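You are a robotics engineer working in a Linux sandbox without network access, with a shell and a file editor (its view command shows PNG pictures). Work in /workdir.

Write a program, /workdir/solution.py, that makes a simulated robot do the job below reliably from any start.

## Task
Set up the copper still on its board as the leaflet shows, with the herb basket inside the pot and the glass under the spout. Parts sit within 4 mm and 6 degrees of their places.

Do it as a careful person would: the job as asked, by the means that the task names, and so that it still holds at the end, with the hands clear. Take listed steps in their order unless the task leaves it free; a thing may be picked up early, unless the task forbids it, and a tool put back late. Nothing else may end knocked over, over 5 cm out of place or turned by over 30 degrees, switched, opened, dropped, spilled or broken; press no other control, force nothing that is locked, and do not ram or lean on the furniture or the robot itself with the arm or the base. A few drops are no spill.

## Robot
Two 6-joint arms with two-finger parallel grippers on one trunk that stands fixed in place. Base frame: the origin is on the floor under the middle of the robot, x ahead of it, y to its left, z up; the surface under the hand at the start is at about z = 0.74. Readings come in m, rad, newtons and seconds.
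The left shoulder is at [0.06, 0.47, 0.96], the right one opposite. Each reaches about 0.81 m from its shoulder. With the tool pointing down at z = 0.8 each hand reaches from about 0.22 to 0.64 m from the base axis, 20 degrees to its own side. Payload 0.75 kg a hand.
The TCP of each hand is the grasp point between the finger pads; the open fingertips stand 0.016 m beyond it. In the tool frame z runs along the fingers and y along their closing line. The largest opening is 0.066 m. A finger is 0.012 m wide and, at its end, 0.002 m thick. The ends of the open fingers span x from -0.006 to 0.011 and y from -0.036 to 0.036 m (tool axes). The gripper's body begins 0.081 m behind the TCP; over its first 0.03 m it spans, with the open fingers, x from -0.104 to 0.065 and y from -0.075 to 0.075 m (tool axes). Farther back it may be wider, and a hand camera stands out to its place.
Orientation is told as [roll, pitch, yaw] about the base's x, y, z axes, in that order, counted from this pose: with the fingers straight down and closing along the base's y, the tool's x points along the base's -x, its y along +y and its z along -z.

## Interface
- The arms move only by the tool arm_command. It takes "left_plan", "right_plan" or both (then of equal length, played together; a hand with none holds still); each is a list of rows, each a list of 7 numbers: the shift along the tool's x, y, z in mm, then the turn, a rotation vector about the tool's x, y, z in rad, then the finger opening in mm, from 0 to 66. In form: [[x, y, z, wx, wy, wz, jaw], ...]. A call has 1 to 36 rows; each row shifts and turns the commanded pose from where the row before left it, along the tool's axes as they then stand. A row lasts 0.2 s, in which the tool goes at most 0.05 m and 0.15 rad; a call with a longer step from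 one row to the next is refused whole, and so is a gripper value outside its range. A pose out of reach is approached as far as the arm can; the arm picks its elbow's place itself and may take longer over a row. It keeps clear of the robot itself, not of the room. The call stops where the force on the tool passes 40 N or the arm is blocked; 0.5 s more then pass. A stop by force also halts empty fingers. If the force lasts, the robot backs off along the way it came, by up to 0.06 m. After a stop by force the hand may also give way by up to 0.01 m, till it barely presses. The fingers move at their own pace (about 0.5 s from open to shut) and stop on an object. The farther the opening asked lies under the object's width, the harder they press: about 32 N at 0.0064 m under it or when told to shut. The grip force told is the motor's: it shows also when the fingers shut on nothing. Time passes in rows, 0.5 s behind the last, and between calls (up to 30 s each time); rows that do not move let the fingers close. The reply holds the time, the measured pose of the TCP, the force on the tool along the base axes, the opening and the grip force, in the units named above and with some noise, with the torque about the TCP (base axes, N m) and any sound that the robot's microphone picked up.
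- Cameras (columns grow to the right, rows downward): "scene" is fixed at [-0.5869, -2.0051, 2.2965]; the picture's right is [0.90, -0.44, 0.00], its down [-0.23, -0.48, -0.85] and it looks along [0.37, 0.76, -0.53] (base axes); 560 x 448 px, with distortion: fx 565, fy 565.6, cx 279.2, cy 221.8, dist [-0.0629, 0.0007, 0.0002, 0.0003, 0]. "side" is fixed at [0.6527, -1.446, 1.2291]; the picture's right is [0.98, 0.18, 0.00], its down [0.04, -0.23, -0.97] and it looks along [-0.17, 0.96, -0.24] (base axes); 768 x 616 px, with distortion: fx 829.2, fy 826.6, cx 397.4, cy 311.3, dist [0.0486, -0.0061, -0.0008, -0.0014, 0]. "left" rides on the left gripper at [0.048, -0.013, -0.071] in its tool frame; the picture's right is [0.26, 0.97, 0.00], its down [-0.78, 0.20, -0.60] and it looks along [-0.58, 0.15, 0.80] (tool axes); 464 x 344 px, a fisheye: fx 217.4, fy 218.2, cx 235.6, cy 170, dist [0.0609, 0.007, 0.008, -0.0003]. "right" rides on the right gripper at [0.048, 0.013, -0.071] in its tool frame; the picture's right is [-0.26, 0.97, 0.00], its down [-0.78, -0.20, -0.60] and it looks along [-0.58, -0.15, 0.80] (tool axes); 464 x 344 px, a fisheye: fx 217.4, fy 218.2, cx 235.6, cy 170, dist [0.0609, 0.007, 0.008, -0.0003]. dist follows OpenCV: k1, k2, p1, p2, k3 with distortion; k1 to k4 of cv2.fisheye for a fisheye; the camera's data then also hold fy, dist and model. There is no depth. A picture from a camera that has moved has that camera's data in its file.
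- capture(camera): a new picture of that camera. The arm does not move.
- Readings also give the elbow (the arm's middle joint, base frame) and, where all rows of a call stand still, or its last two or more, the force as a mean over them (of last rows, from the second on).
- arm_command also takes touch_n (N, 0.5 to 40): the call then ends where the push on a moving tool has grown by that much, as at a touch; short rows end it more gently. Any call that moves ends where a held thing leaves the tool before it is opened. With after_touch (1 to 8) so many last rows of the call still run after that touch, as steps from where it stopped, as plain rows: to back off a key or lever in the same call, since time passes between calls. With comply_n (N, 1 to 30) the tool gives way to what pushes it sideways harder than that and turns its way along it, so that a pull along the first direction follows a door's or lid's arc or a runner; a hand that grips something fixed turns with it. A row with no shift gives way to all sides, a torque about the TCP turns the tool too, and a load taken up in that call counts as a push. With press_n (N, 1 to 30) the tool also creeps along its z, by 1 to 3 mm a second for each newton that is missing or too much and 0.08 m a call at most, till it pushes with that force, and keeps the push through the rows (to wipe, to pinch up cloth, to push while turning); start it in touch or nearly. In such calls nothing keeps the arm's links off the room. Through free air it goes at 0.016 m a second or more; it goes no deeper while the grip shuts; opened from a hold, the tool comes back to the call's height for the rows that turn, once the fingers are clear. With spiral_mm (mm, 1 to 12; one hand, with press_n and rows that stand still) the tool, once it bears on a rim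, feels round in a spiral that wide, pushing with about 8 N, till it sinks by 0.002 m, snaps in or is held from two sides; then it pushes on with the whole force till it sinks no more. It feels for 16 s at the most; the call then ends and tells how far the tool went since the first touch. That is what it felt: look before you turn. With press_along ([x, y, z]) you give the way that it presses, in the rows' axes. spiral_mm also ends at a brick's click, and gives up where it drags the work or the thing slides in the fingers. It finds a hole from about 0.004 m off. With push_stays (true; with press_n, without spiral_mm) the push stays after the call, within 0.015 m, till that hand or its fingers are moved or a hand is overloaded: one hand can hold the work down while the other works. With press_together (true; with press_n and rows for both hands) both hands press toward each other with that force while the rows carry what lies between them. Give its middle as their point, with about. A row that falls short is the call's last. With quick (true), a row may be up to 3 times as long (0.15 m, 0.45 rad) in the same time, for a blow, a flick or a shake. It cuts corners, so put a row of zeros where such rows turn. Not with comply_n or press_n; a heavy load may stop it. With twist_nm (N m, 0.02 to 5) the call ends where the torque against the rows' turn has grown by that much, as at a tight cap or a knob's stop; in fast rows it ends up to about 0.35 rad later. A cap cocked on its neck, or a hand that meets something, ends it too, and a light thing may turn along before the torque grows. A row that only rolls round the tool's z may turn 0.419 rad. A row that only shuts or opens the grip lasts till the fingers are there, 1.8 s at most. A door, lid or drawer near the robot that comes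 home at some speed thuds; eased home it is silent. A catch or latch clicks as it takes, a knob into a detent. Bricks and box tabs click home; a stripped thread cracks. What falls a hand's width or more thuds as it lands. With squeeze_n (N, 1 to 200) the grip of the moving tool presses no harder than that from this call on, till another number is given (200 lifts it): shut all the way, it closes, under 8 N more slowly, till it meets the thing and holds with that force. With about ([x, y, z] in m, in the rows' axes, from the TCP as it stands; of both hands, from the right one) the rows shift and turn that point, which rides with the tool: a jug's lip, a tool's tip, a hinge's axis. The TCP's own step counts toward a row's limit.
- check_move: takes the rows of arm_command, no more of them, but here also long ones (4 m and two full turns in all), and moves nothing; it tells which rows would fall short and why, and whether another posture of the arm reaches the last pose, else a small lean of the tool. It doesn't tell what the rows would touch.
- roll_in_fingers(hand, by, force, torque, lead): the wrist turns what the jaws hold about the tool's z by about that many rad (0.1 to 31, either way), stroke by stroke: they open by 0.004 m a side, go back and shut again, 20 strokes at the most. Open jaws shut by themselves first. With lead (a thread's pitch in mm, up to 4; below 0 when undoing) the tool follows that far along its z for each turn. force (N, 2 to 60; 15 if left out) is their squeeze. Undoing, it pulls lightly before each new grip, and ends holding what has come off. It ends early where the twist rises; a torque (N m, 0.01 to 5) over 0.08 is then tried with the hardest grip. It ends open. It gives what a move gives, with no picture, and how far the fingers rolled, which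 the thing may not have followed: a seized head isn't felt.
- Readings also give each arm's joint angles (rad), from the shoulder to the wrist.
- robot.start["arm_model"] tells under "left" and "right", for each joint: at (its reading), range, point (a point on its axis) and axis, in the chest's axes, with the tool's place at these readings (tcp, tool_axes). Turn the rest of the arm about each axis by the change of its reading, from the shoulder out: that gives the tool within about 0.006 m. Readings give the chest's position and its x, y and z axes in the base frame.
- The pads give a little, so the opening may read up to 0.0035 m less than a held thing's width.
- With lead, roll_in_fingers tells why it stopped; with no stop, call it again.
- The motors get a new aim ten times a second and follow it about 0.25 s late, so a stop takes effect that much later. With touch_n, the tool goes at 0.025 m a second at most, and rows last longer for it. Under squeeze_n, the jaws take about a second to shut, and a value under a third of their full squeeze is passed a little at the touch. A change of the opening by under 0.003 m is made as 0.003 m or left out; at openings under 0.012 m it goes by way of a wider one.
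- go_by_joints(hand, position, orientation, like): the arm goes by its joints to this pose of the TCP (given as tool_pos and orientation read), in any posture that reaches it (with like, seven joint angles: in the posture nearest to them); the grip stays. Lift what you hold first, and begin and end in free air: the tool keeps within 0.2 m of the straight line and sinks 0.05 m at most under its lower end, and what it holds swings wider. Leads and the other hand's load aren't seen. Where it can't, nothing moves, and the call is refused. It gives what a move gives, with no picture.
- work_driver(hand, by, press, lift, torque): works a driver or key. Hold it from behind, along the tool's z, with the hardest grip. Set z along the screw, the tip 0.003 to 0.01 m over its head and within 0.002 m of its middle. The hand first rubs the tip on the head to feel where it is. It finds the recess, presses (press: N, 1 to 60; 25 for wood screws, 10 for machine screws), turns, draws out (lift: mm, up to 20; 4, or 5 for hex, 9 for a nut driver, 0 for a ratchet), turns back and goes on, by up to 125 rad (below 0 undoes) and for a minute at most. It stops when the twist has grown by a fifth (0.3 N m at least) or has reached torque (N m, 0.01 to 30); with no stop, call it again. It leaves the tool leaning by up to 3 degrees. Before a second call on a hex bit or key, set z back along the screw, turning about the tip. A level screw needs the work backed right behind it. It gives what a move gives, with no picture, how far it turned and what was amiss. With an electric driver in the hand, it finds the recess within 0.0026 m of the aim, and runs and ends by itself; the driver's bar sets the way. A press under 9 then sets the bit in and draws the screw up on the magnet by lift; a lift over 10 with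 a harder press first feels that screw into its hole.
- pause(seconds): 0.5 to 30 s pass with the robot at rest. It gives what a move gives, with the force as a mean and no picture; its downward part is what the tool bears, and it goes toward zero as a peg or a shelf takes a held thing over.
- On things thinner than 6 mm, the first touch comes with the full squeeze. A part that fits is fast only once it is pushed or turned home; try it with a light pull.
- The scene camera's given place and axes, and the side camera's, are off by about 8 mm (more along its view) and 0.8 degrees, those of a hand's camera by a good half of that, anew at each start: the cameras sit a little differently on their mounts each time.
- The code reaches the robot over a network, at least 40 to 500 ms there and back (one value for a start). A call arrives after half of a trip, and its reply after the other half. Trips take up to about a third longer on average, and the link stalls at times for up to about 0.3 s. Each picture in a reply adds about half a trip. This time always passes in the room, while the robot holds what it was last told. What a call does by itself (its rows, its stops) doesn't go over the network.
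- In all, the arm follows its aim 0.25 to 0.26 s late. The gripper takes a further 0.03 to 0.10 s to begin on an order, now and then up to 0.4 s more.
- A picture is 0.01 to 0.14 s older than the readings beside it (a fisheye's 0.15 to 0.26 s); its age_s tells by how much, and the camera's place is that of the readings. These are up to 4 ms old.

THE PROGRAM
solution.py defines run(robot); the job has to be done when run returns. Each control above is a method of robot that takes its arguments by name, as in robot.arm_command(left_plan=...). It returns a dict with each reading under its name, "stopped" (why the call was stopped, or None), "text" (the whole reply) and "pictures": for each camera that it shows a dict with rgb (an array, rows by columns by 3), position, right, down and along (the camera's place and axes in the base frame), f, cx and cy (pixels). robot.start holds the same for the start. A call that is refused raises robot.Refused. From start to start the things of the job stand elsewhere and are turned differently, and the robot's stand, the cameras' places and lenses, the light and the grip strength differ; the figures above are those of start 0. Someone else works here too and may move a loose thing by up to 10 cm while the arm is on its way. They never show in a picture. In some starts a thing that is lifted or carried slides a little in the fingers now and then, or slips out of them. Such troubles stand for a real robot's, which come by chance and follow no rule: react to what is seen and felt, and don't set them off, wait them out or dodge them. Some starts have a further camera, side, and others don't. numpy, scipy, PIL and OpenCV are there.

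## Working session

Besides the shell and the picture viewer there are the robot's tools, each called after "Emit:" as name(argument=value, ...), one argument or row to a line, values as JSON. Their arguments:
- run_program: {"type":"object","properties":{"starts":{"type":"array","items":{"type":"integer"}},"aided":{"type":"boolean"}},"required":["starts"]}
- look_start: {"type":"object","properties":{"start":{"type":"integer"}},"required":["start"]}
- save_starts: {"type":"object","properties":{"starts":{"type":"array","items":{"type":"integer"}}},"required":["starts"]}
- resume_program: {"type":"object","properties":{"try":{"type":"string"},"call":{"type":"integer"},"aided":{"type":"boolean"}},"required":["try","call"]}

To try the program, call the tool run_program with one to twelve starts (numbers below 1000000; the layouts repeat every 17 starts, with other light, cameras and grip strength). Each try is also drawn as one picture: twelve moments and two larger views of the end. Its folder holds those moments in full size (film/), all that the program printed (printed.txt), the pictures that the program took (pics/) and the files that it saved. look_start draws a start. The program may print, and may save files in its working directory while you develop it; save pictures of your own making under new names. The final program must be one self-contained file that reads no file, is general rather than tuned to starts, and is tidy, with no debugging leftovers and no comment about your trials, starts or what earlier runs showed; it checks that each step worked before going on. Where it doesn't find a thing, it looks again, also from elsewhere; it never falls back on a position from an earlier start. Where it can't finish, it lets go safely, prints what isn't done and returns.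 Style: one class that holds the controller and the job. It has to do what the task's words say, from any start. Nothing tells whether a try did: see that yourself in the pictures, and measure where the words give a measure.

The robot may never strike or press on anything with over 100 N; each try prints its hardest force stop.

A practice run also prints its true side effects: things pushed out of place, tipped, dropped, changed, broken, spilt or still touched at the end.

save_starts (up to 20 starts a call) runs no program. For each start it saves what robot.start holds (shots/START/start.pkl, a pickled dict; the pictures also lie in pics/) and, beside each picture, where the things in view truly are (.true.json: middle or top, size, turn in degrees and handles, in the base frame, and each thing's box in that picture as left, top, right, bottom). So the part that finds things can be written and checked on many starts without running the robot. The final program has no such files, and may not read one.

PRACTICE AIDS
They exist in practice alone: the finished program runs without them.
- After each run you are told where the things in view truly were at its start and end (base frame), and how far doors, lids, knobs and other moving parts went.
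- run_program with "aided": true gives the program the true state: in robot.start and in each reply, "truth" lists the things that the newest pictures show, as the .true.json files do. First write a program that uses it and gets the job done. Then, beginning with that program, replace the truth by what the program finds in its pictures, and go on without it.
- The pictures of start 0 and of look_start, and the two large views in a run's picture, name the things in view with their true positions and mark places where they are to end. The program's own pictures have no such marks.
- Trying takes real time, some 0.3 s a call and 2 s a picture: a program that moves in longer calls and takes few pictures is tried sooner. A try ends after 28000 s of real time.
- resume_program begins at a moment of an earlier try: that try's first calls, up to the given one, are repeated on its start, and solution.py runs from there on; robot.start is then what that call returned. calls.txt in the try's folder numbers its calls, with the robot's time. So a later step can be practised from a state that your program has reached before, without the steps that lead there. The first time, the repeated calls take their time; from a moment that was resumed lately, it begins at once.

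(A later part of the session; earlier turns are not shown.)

```bash
cd /workdir; cat src/6c_move.py; sed -n 100,278p src/4_vision.py
```

```text
    # ------------------------------------------------------------ moving

    def postures(self, hand, tools):
        """The true joint angles for true tool frames."""
        return joints_for(hand, inverse(self.arm_base(hand)) @ tools)

    def strains(self, hand, tools, spare=0.0):
        return strain(self.postures(hand, tools) - self.arm_errors(hand)[1], spare)

    def reading_for(self, hand, tool):
        """The joint readings at which the tool is truly at a frame."""
        _, zero, _, _, flange, wander, _ = self.arm_errors(hand)
        true = joints = self.postures(hand, tool @ inverse(nudge(flange + wander)))
        for _ in range(2):
            joints = true - self.joint_slack(hand, joints)[0]
        return joints - zero

    def aim_for(self, hand, joints, way):
        """The commanded frame that brings the joints to these readings, each going its way (-1, 0 or 1)."""
        chain = linkage(hand, joints)
        middle, band = servo_lag(weight_torques(hand, chain), self.load_torques(hand, chain))
        rising, falling = self.lag[hand]
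        aim = joints + middle + way * band + ((1 + way) * rising + (1 - way) * falling) / 2
        return linkage(hand, np.clip(aim, JOINT_LOW + 0.002, JOINT_HIGH - 0.002)).tool

    def note(self, reply):
        self.reading = reply
        for hand in HANDS:
            self.moved_to(hand, self.read_joints(hand))
            self.width[hand] = reply[hand + "_grip_width"]

    def send(self, hand, aims, **options):
        """Plays commanded frames as rows; tells why the arm did not go all the way, or None."""
        frames = [self.command[hand]]
        for aim in aims:
            frames += between(frames[-1], aim, 0.048, 0.145)
        for first in range(0, len(frames) - 1, 36):
            batch = frames[first:first + 37]
            rows = [[*(gap(a, b) / [MM, MM, MM, 1, 1, 1]).tolist(), float(self.jaw[hand] / MM)]
                    for a, b in zip(batch, batch[1:])]
            self.note(self.robot.arm_command(**{hand + "_plan": rows}, **options))
            self.command[hand] = batch[-1]
            why = self.reading["stopped"] or "out of reach" in self.reading["text"] and "out of reach"
            if why:
                self.take_control()
                return why
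        return None

    def drive(self, hand, stages, pace=1.0, learn=True):
        """Moves through stages of true tool frames, easing in and out of each, and comes to rest at the last.

        The joints' friction alone can set off a stop by force; if nothing presses then, the rest is done slower.
        """
        aims, joints = [], self.joints[hand]
        for stage in stages:
            path = np.array([joints] + [self.reading_for(hand, tool) for tool in stage])
            tools = [linkage(hand, q).tool for q in path]
            steps = [np.linalg.norm(gap(a, b).reshape(2, 3), axis=1) / [0.034, 0.12] for a, b in zip(tools, tools[1:])]
            length = np.r_[0, np.cumsum(np.max(steps, 1) + 1e-9)]
            t = np.linspace(0, 1, int(1.5 * length[-1] / pace) + 2)
            rows = np.transpose([np.interp(length[-1] * t * t * (3 - 2 * t), length, column) for column in path.T])
            ways = np.sign(np.diff(rows, axis=0)) * (np.ptp(rows, axis=0) > 0.0006)
            aims += [self.aim_for(hand, q, way) for q, way in zip(rows[1:], ways)]
            joints = rows[-1]
        why = self.send(hand, aims + [aims[-1]] * 2 + [self.aim_for(hand, joints, 0)])
        if why and "force" in why and pace > 0.25 and np.linalg.norm(self.reading[hand + "_force"]) < FRICTION:
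            _, i, j = min((np.linalg.norm(self.reading_for(hand, tool) - self.joints[hand]), i, j)
                          for i, stage in enumerate(stages) for j, tool in enumerate(stage))
            return self.drive(hand, [stages[i][j:], *stages[i + 1:]], pace / 2, learn)
        if why:
            raise Stopped(hand, why)
        if learn:
            miss = np.clip(joints - self.joints[hand], -0.03, 0.03)
            self.lag[hand] += 0.7 * miss * np.array([ways[-1] > 0, ways[-1] < 0])
            self.lag[hand] = np.clip(self.lag[hand], -MOST_LAG, MOST_LAG)

    def glide(self, hand, tool, pace=0.5, learn=True):
        """Moves the tool on a straight line."""
        self.drive(hand, [between(self.tool(hand), tool, 0.008, 0.05)], pace, learn)

    def settle(self, hand, tool, tolerance, pace=0.5):
        """Glides to a frame, and makes up for what the soft joints fell short of it."""
        for _ in range(4):
            self.glide(hand, tool, pace)
            if np.linalg.norm(gap(self.tool(hand), tool) * [1, 1, 1, 0.05, 0.05, 0.05]) < tolerance:
                break

    def unsteadiness(self, hand):
        """By what factor a stretched arm comes to rest less exactly than a bent one."""
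        return np.clip(0.9 / max(self.joints[hand][2] - CROOK, 0.1), 1, 1.6) ** 2

    def set_jaw(self, hand, opening, **options):
        self.jaw[hand] = float(np.clip(opening, 0, OPEN))
        self.send(hand, [self.command[hand]] * 3, **options)

    def take_control(self):
        """Sets the commanded frames to known ones. Rows only change them, and a stop of one arm resets both."""
        for hand in HANDS:
            aim = self.command[hand] = self.aim_for(hand, self.joints[hand], 0)
            with suppress(self.robot.Refused):
                self.note(self.robot.go_by_joints(
                    hand=hand, position=aim[:3, 3].tolist(), like=np.insert(self.joints[hand], 2, 0).tolist(),
                    orientation=Rotation.from_matrix(aim[:3, :3] @ FINGERS_DOWN).as_euler("xyz").tolist()))

    # ------------------------------------------------------------ routes

    def clouds(self, without=()):
        """Points on all parts that stand on the table."""
        return np.concatenate([[UP * TABLE], self.unsafe] + [
            apply(self.pose(name), SHAPES[name].cloud) for name in self.anchor
            if name not in without and name not in self.held_by])

    def scene(self, hand, without=()):
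        """Points on everything that a hand has to keep clear of."""
        other, load = OTHER[hand], self.load_of(OTHER[hand])
        scene = np.r_[self.clouds(without), arm_cloud(other, self.tool(other), self.width[other])]
        return scene if load is None or load in without else np.r_[scene, apply(self.pose(load), SHAPES[load].cloud)]

    def sweep(self, hand, start, goal, tipping):
        """Tool frames on the way by the joints, or None. A load is tipped at most so much more than the ends ask."""
        first, last = self.postures(hand, np.array([start, goal]))
        base, tools = self.arm_base(hand), []
        for t in np.linspace(0, 1, int(np.abs((last - first) * [1, 1, 1, 0.5, 0.5, 0.4]).max() / 0.03) + 2)[1:]:
            tool = base @ linkage(hand, first + t * (last - first)).tool
            up = tool[:3, :3] @ unit((1 - t) * start[2, :3] + t * goal[2, :3])
            excess = np.arccos(np.clip(up[2], -1, 1)) - tipping
            if excess > 0:
                righted = rotation(unit(np.cross(up, UP)) * excess) @ tool[:3, :3]
                tool = frame(apply(tool, -UP * WRIST), righted) @ frame(UP * WRIST)
            tools.append(tool)
        steps = np.abs(np.diff(np.r_[[first], self.postures(hand, np.array(tools))], axis=0))
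        easy = np.isfinite(self.strains(hand, np.array(tools), -0.1))
        cramped = easy.argmax()  # the way may lead out of a cramped posture, but not into one
        return tools if easy[max(cramped, 2):].all() and steps[cramped:].max() < 0.25 and steps.max() < 0.5 else None

    def escapes(self, hand, tool):
        """Frames above a tool frame and drawn back from it."""
        inward = unit((SHOULDER[hand] - apply(tool, -UP * WRIST)) * [1, 1, 0])
        shifts = [(0.04, 0), (0.09, 0), (0.16, 0), (0.05, 0.04), (0.11, 0.06), (0.19, 0.08), (0.27, 0.13), (0.02, 0.1),
                  (0.1, 0.17)]
        tools = np.array([frame(UP * up + inward * back) @ tool for up, back in shifts] + [backed(tool, 0.07)])
        return list(tools[np.isfinite(self.strains(hand, tools))])

    def route(self, hand, goal, margin=0.02, tipping=np.pi):
        """Stages from here to a goal: the shortest way over a few frames whose sweeps are free, or None."""
        start, scene, name = self.tool(hand), self.scene(hand), self.load_of(hand)
        load = name and (SHAPES[name], self.own_pose(name))
        nodes = [start, goal, *self.escapes(hand, start), *self.escapes(hand, goal)] + [PARK[hand]] * (not name)
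        width = max(self.width[hand], self.jaw[hand])
        ends = [(end, room(hand, end, width, scene, load)) for end in (start, goal)]

        def is_free(tool):
            needed = min(clear - 1.5 * MM + 0.2 * np.linalg.norm(gap(end, tool) * [1, 1, 1, 0.1, 0.1, 0.1])
                         for end, clear in ends)
            return room(hand, tool, width, scene, load) >= min(margin, needed)

        joints = self.postures(hand, np.array(nodes))
        lengths = np.linalg.norm((joints[:, None] - joints) * [1, 1, 1, 0.3, 0.3, 0.2], axis=-1) + 0.08
        for i, node in enumerate(nodes[2:], 2):
            if not is_free(node):
                lengths[i], lengths[:, i] = np.inf, np.inf
        sweeps = {}
        while True:
            before = dijkstra(lengths, indices=0, return_predecessors=True)[1]
            if before[1] < 0:
                return None
            legs = [(before[1], 1)]
            while legs[0][0] != 0:
                legs.insert(0, (before[legs[0][0]], legs[0][0]))
            for leg in (leg for leg in legs if leg not in sweeps):
                tools = self.sweep(hand, nodes[leg[0]], nodes[leg[1]], tipping)
                if tools is None or not all(is_free(tool) for tool in tools[1::4] + tools):
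                    lengths[leg] = np.inf
                    break
                sweeps[leg] = tools
            else:
                return [sweeps[leg] for leg in legs]

    def travel(self, hand, goal):
        """Takes the widest free way to a goal, slower where it is narrow, and keeps a load level if it can."""
        name = self.load_of(hand)
        limit = MOST_TIPPING.get(name, np.pi) if self.dead_ends[name] < 4 else np.pi
        for tipping in [t for t in (0, 25 * DEG, np.pi) if t <= limit] if name else [np.pi]:
            for margin, pace in ((0.02, 0.75 if name else 1.0), (0.012, 0.75), (0.007, 0.6), (0.003, 0.4)):
                stages = self.route(hand, goal, margin, tipping)
                if stages:
                    return self.drive(hand, stages, pace)
        self.dead_ends[name] += 1
        raise Failure(f"the {hand} arm finds no free way")

    def park(self, hand):
        """Takes a hand to its side of the table; a load stays as level as it is."""
        goal = PARK[hand]
        if self.load_of(hand):
            axes = frame(axes=self.tool(hand)[:3, :3])
            goals = np.array([frame(goal[:3, 3] + [0.08, 0, 0]) @ spin(angle) @ axes for angle in AZIMUTHS])
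            goal = goals[self.strains(hand, goals).argmin()]
        if np.linalg.norm(gap(self.tool(hand), goal)[:3]) > 0.03:
            self.travel(hand, goal)
def edge_candidates(view, pose, points, normals, reach):
    """For each contour point, the offsets in pixels and the weights of the picture's edges across it."""
    middle = apply(pose, points)
    across = normals @ pose[:3, :3].T / resolution(view, pose, points)[:, None]
    along = np.cross(unit(middle), across)
    steps = np.arange(-reach - 1, reach + 1.01, 0.5)
    line = middle[:, None] + steps[:, None] * across[:, None]
    pixels = [project(view.lens, line + s * along[:, None]) for s in (-1, 0, 1)]
    colours = sample(np.float32(view.image), np.concatenate(pixels), cv2.INTER_CUBIC).reshape(3, *line.shape).mean(0)
    slope = np.linalg.norm(colours[:, 2:] - colours[:, :-2], axis=-1)
    before, peak, after = slope[:, :-2], slope[:, 1:-1], slope[:, 2:]
    offsets = steps[2:-2] + 0.25 * (before - after) / np.minimum(before - 2 * peak + after, -1e-6)
    usable = sample(view.usable, pixels[1], cv2.INTER_NEAREST)[:, 2:-2] > 0
    peak = np.where((peak > before) & (peak >= after) & usable, peak, 0)
    best = np.argsort(-peak, 1)[:, :3]
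    peak = np.take_along_axis(peak, best, 1)
    weights = np.minimum(peak / 16, 1) ** 2 * np.sqrt(peak / (peak[:, :1] + 1e-6))
    return np.take_along_axis(offsets, best, 1), weights


def pixel_slopes(view, pose, points, normals):
    """How far each contour point moves across its edge, in pixels, for a twist of the pose."""
    return resolution(view, pose, points)[:, None] * np.c_[normals, np.cross(points, normals)]


def coarse_twist(view, pose, points, normals, prior, doubt):
    """Searches the twists that the prior allows for the one that lays the contour on edges."""
    random = np.random.default_rng(0)
    pick = random.permutation(len(points))[:140]
    root = np.linalg.cholesky(prior)
    draws = random.normal(size=(int(np.clip(60 * doubt ** 1.5, 200, 3000)), 6)) * 1.3
    draws[0] = 0
    scatter = min(0.5, 3 / doubt)
    for blur in (3.0, 3.0, 3.0, 1.3, 1.3):
        scores = edge_scores(view, pose, points[pick], normals[pick], draws @ root.T, blur)
        best = draws[np.argsort(0.002 * (draws ** 2).sum(1) - scores)[:12]]
        draws = np.r_[best, np.repeat(best, 25, 0) + scatter * random.normal(size=(300, 6))]
        scatter *= 0.7
    return root @ best[0]


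def fit_in_views(model, pose, views, screens, deviations):
    """Searches round a pose, shifting a shape and turning it about its middle, for edges in several views at once."""
    random, middle = np.random.default_rng(0), (model.low + model.high) / 2
    for scale in (1, 1, 0.7, 0.5, 0.35, 0.25, 0.15, 0.1):
        twists = scale * deviations * random.normal(size=(400, 6))
        twists[0] = 0
        twists[:, :3] += middle - Rotation.from_rotvec(twists[:, 3:]).apply(middle)
        scores = np.zeros(len(twists))
        for view, others in zip(views, screens):
            local = inverse(view.camera) @ pose
            points, normals = visible_edges(view, model, local, others, 5.0)
            if len(points) > 8:
                scores += edge_scores(view, local, points, normals, twists, 3.0 if scale > 0.3 else 1.3)
        pose = pose @ nudge(twists[np.argsort(-scores)[:3]].mean(0))
    return pose


def fit_shape(view, model, pose, prior, others=()):
    """Fits a shape's pose in the camera's frame to the picture's edges, given a covariance for it."""
    points, normals = visible_edges(view, model, pose, others)
    if len(points) < 14:
        return None
    slopes = pixel_slopes(view, pose, points, normals)
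    doubt = np.sqrt(((slopes @ prior) * slopes).sum(1).mean())
    start, stiffness = pose, np.linalg.inv(prior)
    stages = [(3, (1.3, 0.9, 0.7, 0.7))]
    if doubt > 1.5:
        pose = pose @ nudge(coarse_twist(view, pose, points, normals, prior, doubt))
        stages = [(6, (3, 2.2, 1.6))] * (2 if doubt > 8 else 1) + stages
    for reach, widths in stages:
        if pose is not start:
            points, normals = visible_edges(view, model, pose, others)
            if len(points) < 14:
                return None
        offsets, weights = edge_candidates(view, pose, points, normals, reach)
        # A seventh unknown lets the whole outline swell, as blur and glare make it do.
        slopes = np.c_[pixel_slopes(view, pose, points, normals), np.ones(len(points))]
        step, so_far = np.zeros(7), gap(start, pose)
        for width in widths:
            match = weights * np.exp(-0.5 * ((offsets - (slopes @ step)[:, None]) / width) ** 2)
            trust = match.sum(1) / (match.sum(1) + 0.15)
            target = (match * offsets).sum(1) / (match.sum(1) + 1e-9)
            weighted = slopes.T * trust / (0.4 + width) ** 2
            information = weighted @ slopes + np.diag([0, 0, 0, 0, 0, 0, 16])
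            step = np.linalg.solve(information + block_diag(stiffness, 0),
                                   weighted @ target - np.r_[stiffness @ so_far, 0])
        pose = pose @ nudge(step[:6])
    total = gap(start, pose)
    return SimpleNamespace(
        pose=pose, count=len(points), support=np.minimum(match.sum(1), 1).mean(), pull=stiffness @ total,
        surprise=np.sqrt(total @ stiffness @ total), doubt=doubt,
        information=information[:6, :6] - np.outer(information[6, :6], information[6, :6]) / information[6, 6])


def dial_error(pose):
    """The covariance by which a picture misleads about the thermometer's lean toward the camera."""
    axis = unit(np.cross(UP, inverse(pose)[:3, 3]))
    twist = np.r_[np.cross(DIAL, axis), axis] * DIAL_ERROR
    return np.outer(twist, twist)


DIAL, DIAL_ERROR = UP * 36 * MM, 3 * DEG

# Colours against the table's: log(red / green), log(green / blue), log(brightness), and their deviations.
COLOURS = {
    "dark wood": [(0.27, 0.19, -0.5), (0.08, 0.1, 0.3)],
    "pale wood": [(0.16, 0.27, 0.0), (0.06, 0.08, 0.25)],
    "copper": [(0.52, 0.42, -0.55), (0.17, 0.15, 0.6)],
    "brass": [(0.18, 0.65, -0.42), (0.09, 0.22, 0.5)],
    "iron": [(0.02, 0.0, -1.0), (0.08, 0.08, 0.35)],
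    "green": [(-0.27, 0.09, -0.33), (0.13, 0.1, 0.3)],
    "white": [(-0.05, -0.08, 0.38), (0.07, 0.08, 0.15)],
}
CELL = 4 * MM


def colour_features(view):
    """The picture's colours against those of the bare table, or None if it shows too little table."""
    smooth = np.log(cv2.GaussianBlur(np.float32(view.image), None, 0.8) + 8)
    table = np.mgrid[0.28:0.72:0.01, -0.6:0.6:0.01, TABLE:1:1].reshape(3, -1).T
    table = apply(inverse(view.camera), table)
    table = table[in_view(view, table)]
    if len(table) < 100:
        return None
    colours = sample(smooth, project(view.lens, table)[None])[0]
    tint = np.ptp(colours, axis=1)
    red, green, blue = np.moveaxis(smooth - np.median(colours[tint < np.percentile(tint, 60)], 0), -1, 0)
    return np.dstack([red - green, green - blue, (red + green + blue) / 3])


def colour_volumes(views, colours, low, high):
    """For each colour, how much the views show it along their rays through each cell over the table."""
    size = np.ceil((high - low) / CELL).astype(int)
    first_layer = np.float32(np.moveaxis(np.indices([1, *size[1:]]), 0, -1)[0] * CELL + low)
    sums = {colour: np.zeros(size, np.float32) for colour in colours}
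    weights = np.full(size, 0.1, np.float32)
    for view in views:
        features = colour_features(view)
        if features is None:
            continue
        deviations = {colour: (features - np.float32(COLOURS[colour][0])) / np.float32(COLOURS[colour][1])
                      for colour in colours}
        likeness = {colour: np.exp(-0.25 * (off ** 4).sum(-1) ** 0.7) for colour, off in deviations.items()}
        back = np.float32(inverse(view.camera))
        for i in range(size[0]):
            local = apply(back, first_layer + np.float32([i * CELL, 0, 0]))
            pixels = project(view.lens, local)
            weight = sample(view.usable, pixels, cv2.INTER_NEAREST) / (0.4 + 8 * (local ** 2).sum(-1))
            weights[i] += weight
            for colour in colours:
                sums[colour][i] += weight * sample(likeness[colour], pixels)
    return {colour: np.divide(total, weights, out=total) for colour, total in sums.items()}


def likely_places(model, poses, volume, low, count):
    """The poses at which a shape is best filled by a colour and not surrounded by it."""
    random = np.random.default_rng(0)
    around = random.uniform(model.low - 0.014, model.high + 0.014, (3000, 3))
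    around = around[np.abs(distance_to(model, around) - 0.011) < 0.003][:150]
    inside = random.uniform(model.low, model.high, (40000, 3))
    inside = inside[distance_to(model, inside) < 0][:150]
    pad = int(np.linalg.norm(np.maximum(model.high, -model.low)) / CELL) + 6
    layers = np.ascontiguousarray(np.pad(volume, [(pad, pad), (pad, pad), (0, 0)]).transpose(2, 0, 1))
    rows, columns, levels = volume.shape
    scores = np.zeros((len(poses), rows, columns), np.float32)
    for score, pose in zip(scores, poses):
        for points, sign in ((inside, 1), (around, -1)):
            cells = np.round((apply(pose, points) - UP * low[2]) / CELL).astype(int)
            cells = cells[(cells[:, 2] >= 0) & (cells[:, 2] < levels)]
            for i, j, k in cells:
                score += sign / len(cells) * layers[k, pad + i:pad + i + rows, pad + j:pad + j + columns]
    places = []
    while len(places) < count and scores.max() > 0.03:
        best, i, j = np.unravel_index(scores.argmax(), scores.shape)
        places.append((scores[best, i, j], frame([low[0] + i * CELL, low[1] + j * CELL, 0]) @ poses[best]))
        alike = [np.linalg.norm(gap(poses[best], pose)[3:]) < 0.4 for pose in poses]
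        scores[alike, max(i - 5, 0):i + 6, max(j - 5, 0):j + 6] = 0
    return places
```

```bash
cd /workdir; cat src/2_parts.py; sed -n 1,110p src/5_grasps.py; cat dev/cfg.py; cat dev/tail_log.py 2>/dev/null || cat src/tail_log.py; ls dev | head -150
```

```text
# ---------------------------------------------------------------- the parts
# Each part's frame lies in the middle of its foot, z up.

POT_AT, COOLER_AT, GLASS_AT = (-78.2, 18.1), (81.9, 18.0), (81.9, -55.3)
LEGS = [(46 * np.cos(a), 46 * np.sin(a)) for a in np.radians([90, 210, 330])]
PIPE_SPAN = 160

SHAPES = {
    "board": shape(
        slab(300, 180, 18, 3),
        ring(25.5, 27.8, 18, 23.8, at=POT_AT),
        *[ring(4.4, 7.7, 18, 25.8, at=np.add(POT_AT, leg)) for leg in LEGS],
        ring(19.4, 21.8, 18, 23.8, at=GLASS_AT),
        turned([(0, 18), (33.7, 18), (33.7, 25.9), (16.6, 36.1), (16.5, 40), (21.3, 57.7), (14.8, 81.5), (23, 82.5),
                (44.3, 90.9), (44.3, 100), (0, 100)], at=COOLER_AT),
        ring(41.4, 43.3, 100, 116, at=COOLER_AT, arc=(-79, 259))),
    "burner": shape(turned([(0, 0), (23.4, 0), (24.1, 1.2), *curve([(24.1, 20.7), (20.1, 26), (15, 28.8), (7, 29.3)]),
                            (7, 35.3), (2.9, 35.3), (2.9, 42), (0, 42)])),
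    "trivet": shape(ring(42.3, 49.9, 54.4, 66), *[rod(3.3, 0, 54.4, at=leg) for leg in LEGS]),
    "pot": shape(turned([(0, 0), *curve([(40.9, 0), (53.7, 10), (59.3, 24), (60.4, 38), (57.2, 52), (48, 66),
                                         (35.6, 76.2), (26.4, 80.4)]), (26.4, 104), (24.6, 104)],
                        hidden=[(24.6, 55), (0, 55)])),
    "basket": shape(turned([(0, 0), (23.2, 0), (23.2, 38.2), (27.2, 38.2), (27.2, 39.4), (20.5, 39.4)],
                           hidden=[(20.5, 2), (0, 2)]),
                    turned([(2.2, 34), (2.2, 46), (4.1, 46), (7, 48.3), (7, 61.7), (4.9, 64), (0, 64)],
                           hidden=[(0, 2), (2.2, 2)])),
    "head": shape(turned([(28, 0), (30.1, 0), *curve([(30.1, 16), (38.6, 25), (40.2, 38), (37.1, 51), (25.5, 63),
                                                      (16.2, 73), (10.7, 79.5)]), (10.7, 102), (7.7, 102)],
                         hidden=[(7.7, 70), (0, 70), (0, 45), (28, 40)])),
    "glass": shape(turned([(0, 0), (18, 0), (21.8, 55)], hidden=[(20, 55), (16.5, 7), (0, 7)])),
    "cooler": shape(turned([(0, 0), (39.8, 0), (39.8, 69.5), (41.3, 72.2), (36.7, 72.2)], hidden=[(37, 55), (0, 55)]),
                    turned([(9, 75), (9, 97), (7, 97)], hidden=[(7, 55), (9, 55)]),
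                    tube(curve([(0, -39, 9.9), (0, -50, 9.9), (0, -60, 9.7), (0, -67, 8.6), (0, -72.9, 4.9)], 4),
                         3.5, 3.5)),
    "pipe": shape(turned([(11.8, 74.5), (14.7, 74.5), (14.7, 92.8), (8.6, 103.2), (6.5, 116), (6, 116.2), (6, 136),
                          (3.5, 136)], hidden=[(3.5, 106), (0, 106), (0, 90), (11.8, 90)]),
                  tube(curve([(4, 0, 108), (25, 0, 115.4), (50, 0, 117), (75, 0, 110.8), (100, 0, 100.4),
                              (125, 0, 84.8), (149.7, 0, 60), (160, 0, 36), (PIPE_SPAN, 0, 18)], 10), 7.3, 4.7),
                  turned([(0, 0), (4.8, 0), (4.8, 18)], hidden=[(4, 22), (0, 22)], at=(PIPE_SPAN, 0))),
    "thermometer": shape(turned([(0, 29.7), (15.2, 29.7), (17, 32.2), (17, 40.6), (16, 42), (0, 42)]),
                         turned([(0, 0), (1.2, 0), (2.2, 3.5), (2.2, 29.7), (0, 29.7)])),
    "holder": shape(turned([(0, 0), (20, 0), (20, 4.5), (8.8, 4.5), (8.8, 27), (0, 27)])),
    "rest": shape(slab(220, 60, 12, 3), rod(10.6, 12, 102, at=(-80, 0)), ring(6.3, 13, 12, 24.2, at=(80, 0))),
}

COLOUR_OF = {"board": "dark wood", "rest": "pale wood", "pot": "copper", "cooler": "copper", "head": "copper",
             "pipe": "copper", "trivet": "iron", "basket": "brass", "burner": "brass", "glass": "green",
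             "holder": "pale wood", "thermometer": "white"}
# After what turn about its upright a part looks the same again; the others are round.
PERIOD = {"board": 2 * np.pi, "rest": 2 * np.pi, "pipe": 2 * np.pi, "cooler": 2 * np.pi, "trivet": 2 * np.pi / 3}
LONG = ("board", "rest", "pipe")
PIPE_ON_REST = 12 * MM
SPOUT_BACK = np.array([(0, -48, 15), (0, -58, 15), (0, -68, 13.5)]) * MM


def turns_of(name, step):
    period = PERIOD.get(name, 2 * np.pi)
    return np.arange(0, period - 1e-6, step)


def middle_of(name):
    return (SHAPES[name].low + SHAPES[name].high) / 2


def laid(name, turn):
    """The pose of a part that is turned by a rotation vector and lies on the table, its middle over the origin."""
    pose = frame(axes=rotation(turn)) @ frame(-middle_of(name))
    return raised(pose, TABLE - apply(pose, SHAPES[name].cloud)[:, 2].min())


def stances(name, fallen):
    """The ways in which a part stands on the table, or else may lie there after a fall."""
    if not fallen:
        foot = frame(UP * (TABLE + PIPE_ON_REST * (name == "pipe")))
        return [foot @ spin(angle) for angle in turns_of(name, 6 * DEG)[:None if name in LONG else 1]]
    if name == "pipe":
        return [spin(angle) @ laid(name, [side * np.pi / 2, 0, 0])
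                for side in (1, -1) for angle in turns_of(name, 0.17)]
    return [laid(name, [np.pi, 0, 0])] + [spin(angle) @ laid(name, [tilt * DEG, 0, 0])
                                          for tilt in (-40, -65, -90, -115, -140) for angle in np.arange(0, 6.28, 0.35)]


# A thermometer that has toppled may hide its white dial: it lies on the dial, on the rim, or on rim and tip.
TOPPLED = {"thermometer": [np.array([spin(angle) @ laid("thermometer", [tilt * DEG, 0, 0]) for angle in angles])
                           for tilt, angles in ((180, [0]), (90, np.arange(0, 6.28, 0.35)),
                                                (64, np.arange(0, 6.28, 0.35)))]}


# ---------------------------------------------------------------- grasps and viewpoints

PAD = np.array([3, 0, 9]) * MM  # where in the tool frame a part is gripped
BACK_OFF = 0.05
HOVER = 0.018
LEAST_RELEASE = 0.005  # the least by which the fingers open to let go
GRAZE = -0.0025  # the shapes are generous, so this much overlap will do as a last resort
STOPOVER_COST = 2.0
TABLE_EDGE = 0.22
AZIMUTHS = np.arange(0, 360, 7.5) * DEG
FINE_TURNS = np.arange(0, 360, 3.75) * DEG
TILTS = np.arange(-15, 91, 7.5) * DEG
RESCUE = 1.5  # the cost of a grasp that is meant for a part that has fallen over


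def grasp_at(point, axes):
    return frame(np.array(point) * MM, axes) @ frame(-PAD)


def upright_grasps(height, width, cost=0.0, round_part=True, azimuths=AZIMUTHS, tilts=TILTS):
    """Grasps on an upright cylinder. Those of one kind are the same grasp if the part is turned."""
    return [(grasp_at((0, 0, height), aimed(azimuth, tilt)), width, (height, tilt, round_part or azimuth), cost)
            for azimuth in azimuths for tilt in tilts]


def rescue_grasps(height, width):
    """Grasps on a cylinder from its side and from its foot."""
    return upright_grasps(height, width, RESCUE, azimuths=AZIMUTHS[::2], tilts=np.arange(60, 181, 15) * DEG)


def ring_grasps(radius, height, width, tilts=TILTS):
    """Grasps across the wall of a ring that stands on three legs."""
    return [(grasp_at((radius * np.cos(angle), radius * np.sin(angle), height), aimed(angle + side * np.pi / 2, tilt)),
             width, (tilt, side, i % (len(AZIMUTHS) // 3)), min(0.5 * tilt ** 2, RESCUE))
            for i, angle in enumerate(AZIMUTHS) for side in (1, -1) for tilt in tilts]


def rim_grasps(radius, height, width):
    """Grasps on the upper and lower face of a ring, from outside."""
    on_edge = [rotation([0, 0, side * np.pi / 2]) for side in (1, -1)]
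    return [(grasp_at((radius * np.cos(angle), radius * np.sin(angle), height),
                      aimed(angle + np.pi + slant * DEG, np.pi / 2) @ roll), width, (slant, k, i % 8, "rim"), RESCUE)
            for i, angle in enumerate(AZIMUTHS[::2]) for slant in (-35, 0, 35) for k, roll in enumerate(on_edge)]


def bar_grasps(point, slope, width, cost):
    """Grasps on a bar that runs along x and rises by `slope` degrees."""
    bar, grasps = np.array([np.cos(slope * DEG), 0, np.sin(slope * DEG)]), []
    for azimuth in AZIMUTHS[::2]:
        for tilt in TILTS[TILTS > 0]:
            along = aimed(azimuth, tilt)[:, 2]
            for side in (1, -1):
                closing = side * unit(np.cross(along, bar))
                if abs(along @ bar) < 0.93:
                    grasps.append((grasp_at(point, np.c_[np.cross(closing, along), closing, along]), width,
                                   (tilt, azimuth, side, point[0]), cost + 0.4 * (along @ bar) ** 2))
    return grasps


def tippings(radius, angle):
    """A round foot tipped over its edge, in eight directions."""
    edge = frame([radius * MM, 0, 0])
    tipped = edge @ frame(axes=rotation([0, angle * DEG, 0])) @ inverse(edge)
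    return [spin(way) @ tipped @ spin(-way) for way in np.arange(8) * np.pi / 4]


def part(name, grasps, mass, centre, support, seat, entry, leads=((0, 0, 0),), play=8, tips=(), release=-1):
    """A part goes `entry` deep into its seat, its `leads` first, and is let go `release` above it.

    Each finger stands `play` off before it shuts. Where there is no room for the hand, the part may be let go in one
    of the poses `tips`, from which it rights itself.
    """
    frames, widths, kinds, costs = zip(*grasps)
    index = {kind: i for i, kind in enumerate(dict.fromkeys(kinds))}
    widths = np.array(widths) * MM
    return SimpleNamespace(
        name=name, frames=np.array(frames), width=widths, opening=np.minimum(widths + 2 * play * MM, OPEN),
        kind=np.array([index[kind] for kind in kinds]), cost=np.array(costs, float), checked=False, mass=mass,
        centre=np.array(centre) * MM, support=support, seat=np.array(seat) * MM, entry=entry * MM,
        leads=np.array(leads) * MM, tips=[np.eye(4), *tips], release=release * MM)


PARTS = {entry.name: entry for entry in [  # in the order of the leaflet
    part("burner", upright_grasps(20, 47.8) + upright_grasps(24, 47.8, 0.5) + rescue_grasps(10, 47.8),
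         0.08, (0, 0, 15), "board", (*POT_AT, 18), 6, play=6),
    part("trivet", ring_grasps(46, 60.5, 8) + ring_grasps(46, 57, 8, np.radians([120, 150, 180]))
         + rim_grasps(46, 60.2, 11.6),
         0.12, (0, 0, 52), "board", (*POT_AT, 18), 8, [(*leg, 0) for leg in LEGS]),
    part("pot", upright_grasps(93, 53) + rescue_grasps(95, 53), 0.25, (0, 0, 42), "trivet", (0, 0, 58), 8),
    part("basket", upright_grasps(57, 14) + rescue_grasps(17, 46.4), 0.03, (0, 0, 25), "pot", (0, 0, 66), 38),
    part("head", upright_grasps(92, 21) + rescue_grasps(94, 21), 0.12, (0, 0, 42), "pot", (0, 0, 92), 13.5),
    part("glass", upright_grasps(44, 41.2) + upright_grasps(51, 42, 0.3, azimuths=FINE_TURNS) + rescue_grasps(12, 37.6),
         0.04, (0, 0, 24), "board", (*GLASS_AT, 18), 6, play=6, tips=tippings(18, 8) + tippings(18, 13)),
    part("cooler", upright_grasps(90, 17.8, round_part=False),
         0.25, (0, -2, 35), "board", (*COOLER_AT, 100), 16, [(0, 20, 0), (0, -20, 0)]),
    part("pipe", bar_grasps((52, 0, 116.8), -7, 13.2, 0) + bar_grasps((28, 0, 116), 10, 13.9, 0.7)
         + bar_grasps((85, 0, 107.1), -22, 12.3, 0.7) + bar_grasps((125, 0, 84.8), -38, 11.2, 3 * RESCUE)
         + upright_grasps(84, 29.4, 2 * RESCUE, False, np.radians([60, 75, 90, 105, 120, 240, 255, 270, 285, 300]),
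                          np.arange(15, 136, 15) * DEG),
         0.07, (55, 0, 92), "head", (0, 0, 12), 17, [(0, 0, 74.5), (PIPE_SPAN, 0, 0)]),
    part("thermometer", upright_grasps(36.5, 34) + rescue_grasps(12, 4.4),
         0.02, (0, 0, 35), "pipe", (0, 0, 116), 20, play=6, release=3.5),  # pressed down, it would lean in its socket
]}
# What has to come off before a part can be moved.
COVERS = {"burner": ["trivet"], "trivet": ["pot"], "pot": ["head", "basket"], "basket": ["head"], "head": ["pipe"],
          "cooler": ["pipe"], "pipe": ["thermometer"]}


CFG.update(wall=3000)
import pickle,time,os,traceback,resource,faulthandler
from sys import exit
np.set_printoptions(precision=1,suppress=True,linewidth=200)
exec(open('/workdir/dev/truth.py').read())
CFG=dict(resume=None,until=None)
exec(open('/workdir/dev/cfg.py').read())
LOG=open('log.txt','w',buffering=1); T0=time.time(); os.makedirs('v',exist_ok=True); os.makedirs('st',exist_ok=True)
faulthandler.enable(LOG)
class Tap:
    def __init__(s,r): s.r=r; s.start=r.start; s.n=0; s.Refused=r.Refused; s.truth={}; s.fresh={}; s.t=0; s.take(r.start)
    def take(s,r):
        s.t=r.get('t',s.t)
        if r.get('pictures') and 'truth' in r:
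            P=true_poses(r['truth']); s.fresh={NAMES[t['name']]:(t,P[NAMES[t['name']]]) for t in r['truth'] if t['name'] in NAMES}; s.moved(); s.truth.update(s.fresh)
    def moved(s):
        B=getattr(StillBuilder,'me',None)
        for n,(t,P) in s.fresh.items():
            if n in s.truth and B and (n!=getattr(B,'active',None) or not getattr(B,'touched',0)):
                t0,P0=s.truth[n]; d=np.array(t['centre'])-t0['centre']
                if np.linalg.norm(d)>.0015 or abs(t['tilt']-t0['tilt'])>2: say('   MOVED',n,V(d),'yaw',t['yaw']-t0['yaw'],'tilt',t['tilt'])
    def __getattr__(s,k):
        def f(**a):
            r=getattr(s.r,k)(**a); s.n+=1; s.take(r)
            extra=[l for l in r['text'].split('\n') if not l.startswith(('left_','right_','t:','chest','head pan','taken','stops so far')) and 'joints allow' not in l and l.strip()]
            if r.get('stopped') or extra: say('   !!',r.get('stopped'),extra)
            return r
        return f
def say(*a): print(f'{TAP.n} t{TAP.t:.0f}',*a,file=LOG)
def V(x,k=1e3): return '('+' '.join(f'{v*k:.1f}' for v in np.ravel(x))+')'
def wrap(name,before=None,after=None):
    f=getattr(StillBuilder,name)
    def g(B,*a,**k):
        if before: before(B,*a,**k)
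        try: r=f(B,*a,**k)
        except Failure as e: say('  FAIL in',name,repr(e)); raise
        if after: after(B,r,*a,**k)
        return r
    setattr(StillBuilder,name,g)
def tilt_of(T): return np.degrees(np.arccos(-T[2,2]))
def after_look(B,v,hand,names=None):
    n=getattr(B,'active',None); s=f' look {hand[0]} '+' '.join(f"{m[:4]}{'' if f.good else '?'}{f.support*100:.0f}"+(f'/{f.surprise:.0f}' if f.surprise>4.5 else '') for m,f in v.fits.items())
    if n in B.anchor:
        P=B.pose(n)
        if n in B.held_by: s+=f' | grip {V(apply(inverse(B.own_pose(n)),PAD))} w{B.width[B.held_by[n]]*1e3:.1f}'
        if all(m in B.anchor for m in [PARTS[n].support]+['cooler']*(n=='pipe')):
            S=B.seat(n)
            if np.linalg.norm((P-S)[:3,3])<.07: s+=f' | seat {V((P-S)[:3,3])}'+(f' yaw {np.degrees(wrapped(heading(P)-heading(S),PERIOD[n])):.1f}' if n in PERIOD else '')
        s+=f' lean {np.degrees(lean(P)):.1f}'
        if n in TAP.fresh: t,Q=TAP.fresh[n]; s+=f" | true z{Q[2,3]*1e3:.0f} tilt {t['tilt']} d{V((P-Q)[:3,3])}"
    say(s)
    L=dict(v.lens); L['rgb']=cv2.imencode('.png',L['rgb'])[1]
    pickle.dump(dict(lens=L,hand=hand,camera=v.camera,mount=B.mount(hand),poses={m:B.pose(m) for m in B.anchor},tools={h:B.tool(h) for h in HANDS},width=dict(B.width),joints=v.joints,truth=TAP.fresh,fits={m:(f.support,f.count,f.good,f.pose) for m,f in v.fits.items()},active=n),open(f'v/{TAP.n}.pkl','wb'))
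def save(B,tag): pickle.dump(({k:v for k,v in B.__dict__.items() if k not in('robot',)},TAP.n,TAP.truth),open(f'st/{tag}.pkl','wb'))
def before_advance(B,name='review'):
    if getattr(B,'active',None)!=name: B.active=name if name in PARTS else None; B.touched=0; save(B,name); say('=====',name,f'wall {time.time()-T0:.0f}')
    save(B,f'c{TAP.n}')
    if time.time()-T0>CFG.get('wall',2400) or CFG['until']==name: raise SystemExit
def after_drive(B,r,hand,stages,*a,**k):
    e=gap(stages[-1][-1],B.tool(hand)); F=B.reading[hand+'_force']
    if np.linalg.norm(e[:3])>.005 or np.linalg.norm(F)>25 or CFG.get('moves'): say(f'   drive {hand[0]} {len(stages)} err {V(B.tool(hand)[:3,:3]@e[:3])} {np.degrees(np.linalg.norm(e[3:])):.1f}deg F{V(F,1)}')
DR=[]
def before_drive(B,hand,stages,pace=1,learn=True): DR.append(dict(n=TAP.n,hand=hand,q0=B.joints[hand].copy(),want=B.reading_for(hand,stages[-1][-1]),lag=B.lag[hand].copy(),load=B.load_of(hand),own=B.load_of(hand) and B.own_pose(B.load_of(hand)),pace=pace,learn=learn))
def after_drive2(B,r,hand,*a,**k): DR[-1].update(q1=B.joints[hand].copy(),cmd=B.command[hand],F=B.reading[hand+'_force'])
wrap('drive',before_drive,after_drive2)
wrap('look',after=after_look); wrap('advance',before_advance); wrap('review',before_advance); wrap('drive',after=after_drive)
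wrap('pick',lambda B,h,n,i:say('PICK',h,n,f'tilt {tilt_of(B.pose(n)@PARTS[n].frames[i]):.0f} at',V(apply(PARTS[n].frames[i],PAD)),'from',V(B.pose(n)[:3,3],100),'q',V(B.postures(h,B.pose(n)@PARTS[n].frames[i]),1)))
wrap('set_jaw',lambda B,*a,**k:setattr(B,'touched',1),after=lambda B,r,h,o,**k:say(f'  jaw {h[0]} {o*1e3:.0f} -> {B.width[h]*1e3:.1f} F',B.reading[h+'_grip_force']))
wrap('watch',after=lambda B,v,h,t,*a,**k:say(f'  watch az {np.degrees(np.arctan2(v.way[1],v.way[0])):.0f} dip {np.degrees(np.arcsin(-v.way[2])):.0f} d {np.linalg.norm(v.camera[:3,3]-t):.2f}'))
for m in ('insert','lower','set_down','find_again','let_go','survey','recover','inspect','lose','tour','put_away','measure'): wrap(m,lambda B,*a,m=m,**k:say(m.upper(),*[x for x in a if isinstance(x,str)]))
DROPS={}
_send=StillBuilder.send
def send_and_drop(B,hand,aims,**o):
    n=B.load_of(hand)
    if n in DROPS and len(aims)>4:
        if DROPS[n]<=len(aims)-3:
            k=max(DROPS.pop(n),3); why=_send(B,hand,aims[:k])
            if why: return why
            say('   !! None [ TESTDROP z%.0f'%((B.pose(n)[2,3]-TABLE)*1e3),n); B.jaw[hand]=OPEN; _send(B,hand,aims[k:k+3]); B.jaw[hand]=0; _send(B,hand,[B.command[hand]]*4); B.take_control()
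            return 'test drop'
        DROPS[n]-=len(aims)-3
    return _send(B,hand,aims,**o)
StillBuilder.send=send_and_drop
def run(robot):
    global TAP
    if CFG.get('drops'):
        R=np.random.default_rng(int(abs(robot.start['left_tool_pos'][0]*1e4+robot.start['right_tool_pos'][1]*1e8)))
        DROPS.update({str(n):int(R.integers(5,18)) for n in R.choice(CFG.get('among',list(PARTS)),CFG['drops'],replace=False)}); print(DROPS)
    TAP=Tap(robot); B=StillBuilder.me=StillBuilder.__new__(StillBuilder)
    if CFG['resume']:
        D,TAP.n,TAP.truth=pickle.load(open(CFG['resume'],'rb')); B.__dict__.update(dict(suspicion=dict.fromkeys(SHAPES,0.),searches=dict.fromkeys(SHAPES,0),unsafe=np.zeros((0,3)),done=set(),shunned={h:[] for h in HANDS},unproven=set(),mirages={n:[] for n in SHAPES},easy_torque=dict.fromkeys(HANDS,EASY_TORQUE),dead_ends=Counter())); B.__dict__.update(D); B.robot=TAP; B.active=None
        StillBuilder.take_control=lambda *a:None; first=StillBuilder.survey
        def skip(B): StillBuilder.survey=first
        StillBuilder.survey=skip
    else: B.__init__(TAP)
    try: B.build()
    except SystemExit: pass
    except BaseException: traceback.print_exc(file=LOG); print(traceback.format_exc()[-300:])
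    save(B,'end'); pickle.dump(DR,open('st/drives.pkl','wb')); say("END",f"wall {time.time()-T0:.0f} mem {resource.getrusage(0).ru_maxrss//1024}"); print('home:',sum(B.is_home(n) for n in PARTS),f'wall {time.time()-T0:.0f}')
_assemble=StillBuilder.assemble
def assemble_more(B):
    _assemble(B); say('ALLDONE'); keep=PARTS['thermometer'].release
    for k in range(CFG.get('extra',0)):
        PARTS['thermometer'].release=CFG['heights'][k%len(CFG['heights'])]*MM; B.active='thermometer'; B.touched=1
        try:
            B.pick(*B.best_grasp('thermometer')); B.deliver('thermometer'); say('EXTRA',PARTS['thermometer'].release*1e3,'tilt',TAP.truth['thermometer'][0]['tilt'])
        except Failure as f: B.recover(f); _assemble(B)
    PARTS['thermometer'].release=keep
    if CFG.get('extra'): _assemble(B)
StillBuilder.assemble=assemble_more
_all.py
a.png
a.txt
b.png
ba.pkl
ba.py
ba2.pkl
ba2.py
build.py
c.png
c1.py
cfg.py
coarse.pkl
crop.py
d1.py
d2.py
e1.py
e2.py
e27.py
e28.py
e29.py
e3.py
e30.py
e31.py
e32.py
e4.py
e5.py
e6.py
e7.py
ed.py
f1.py
f2.py
f3.py
f4.py
fb.py
fm.py
fr.py
fr2.py
geom.py
h1.py
k1.py
k2.py
k3.py
k4.py
lg.sh
lib.py
low1.py
low2.py
m0.png
m1.png
m1.py
m2.png
m2.py
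m3.py
m4.py
m_basket.png
m_board.png
m_burner.png
m_cooler.png
m_glass.png
m_head.png
m_pipe.png
m_pot.png
m_rest.png
m_thermometer.png
m_trivet.png
mem.txt
off.py
p1.py
p2.py
p2a.txt
p2b.txt
p3.py
p4.py
p5.py
p6.py
p7.py
par.json
q1.py
q2.py
q3.py
r1.py
r2.py
r3.py
recs.pkl
s1.py
s2.py
s_a.txt
s_b.txt
s_c.txt
s_d.txt
s_e.txt
shapes.py
sheet.py
solution_023.py
sum.py
sv.py
t1.py
t2.py
t3.py
t4.py
t5.py
t6.py
t7.py
t8.py
tail_log.py
tail_palm.py
tail_probe.py
tail_survey.py
tail_x.py
th1.py
th2.py
th3.py
th4.py
th5.py
th6.py
th6_0.npy
th6_1.5.npy
th6_3.npy
th6_6.npy
th_out.pkl
th_rows.pkl
tour_005_start12.pkl
tour_005_start3.pkl
truth.py
us_005_start12_left.png
us_005_start12_right.png
us_005_start3_left.png
us_005_start3_right.png
v.py
x1.py
x2.py
x3.py
xbase.py
y1.py
y2.py
z1.py
z10.py
z11.py
z12.py
z13.py
z14.py
z15.py
z16.py
z17.py
z18.py
z19.py
z2.py
z20.py
z21.py
```

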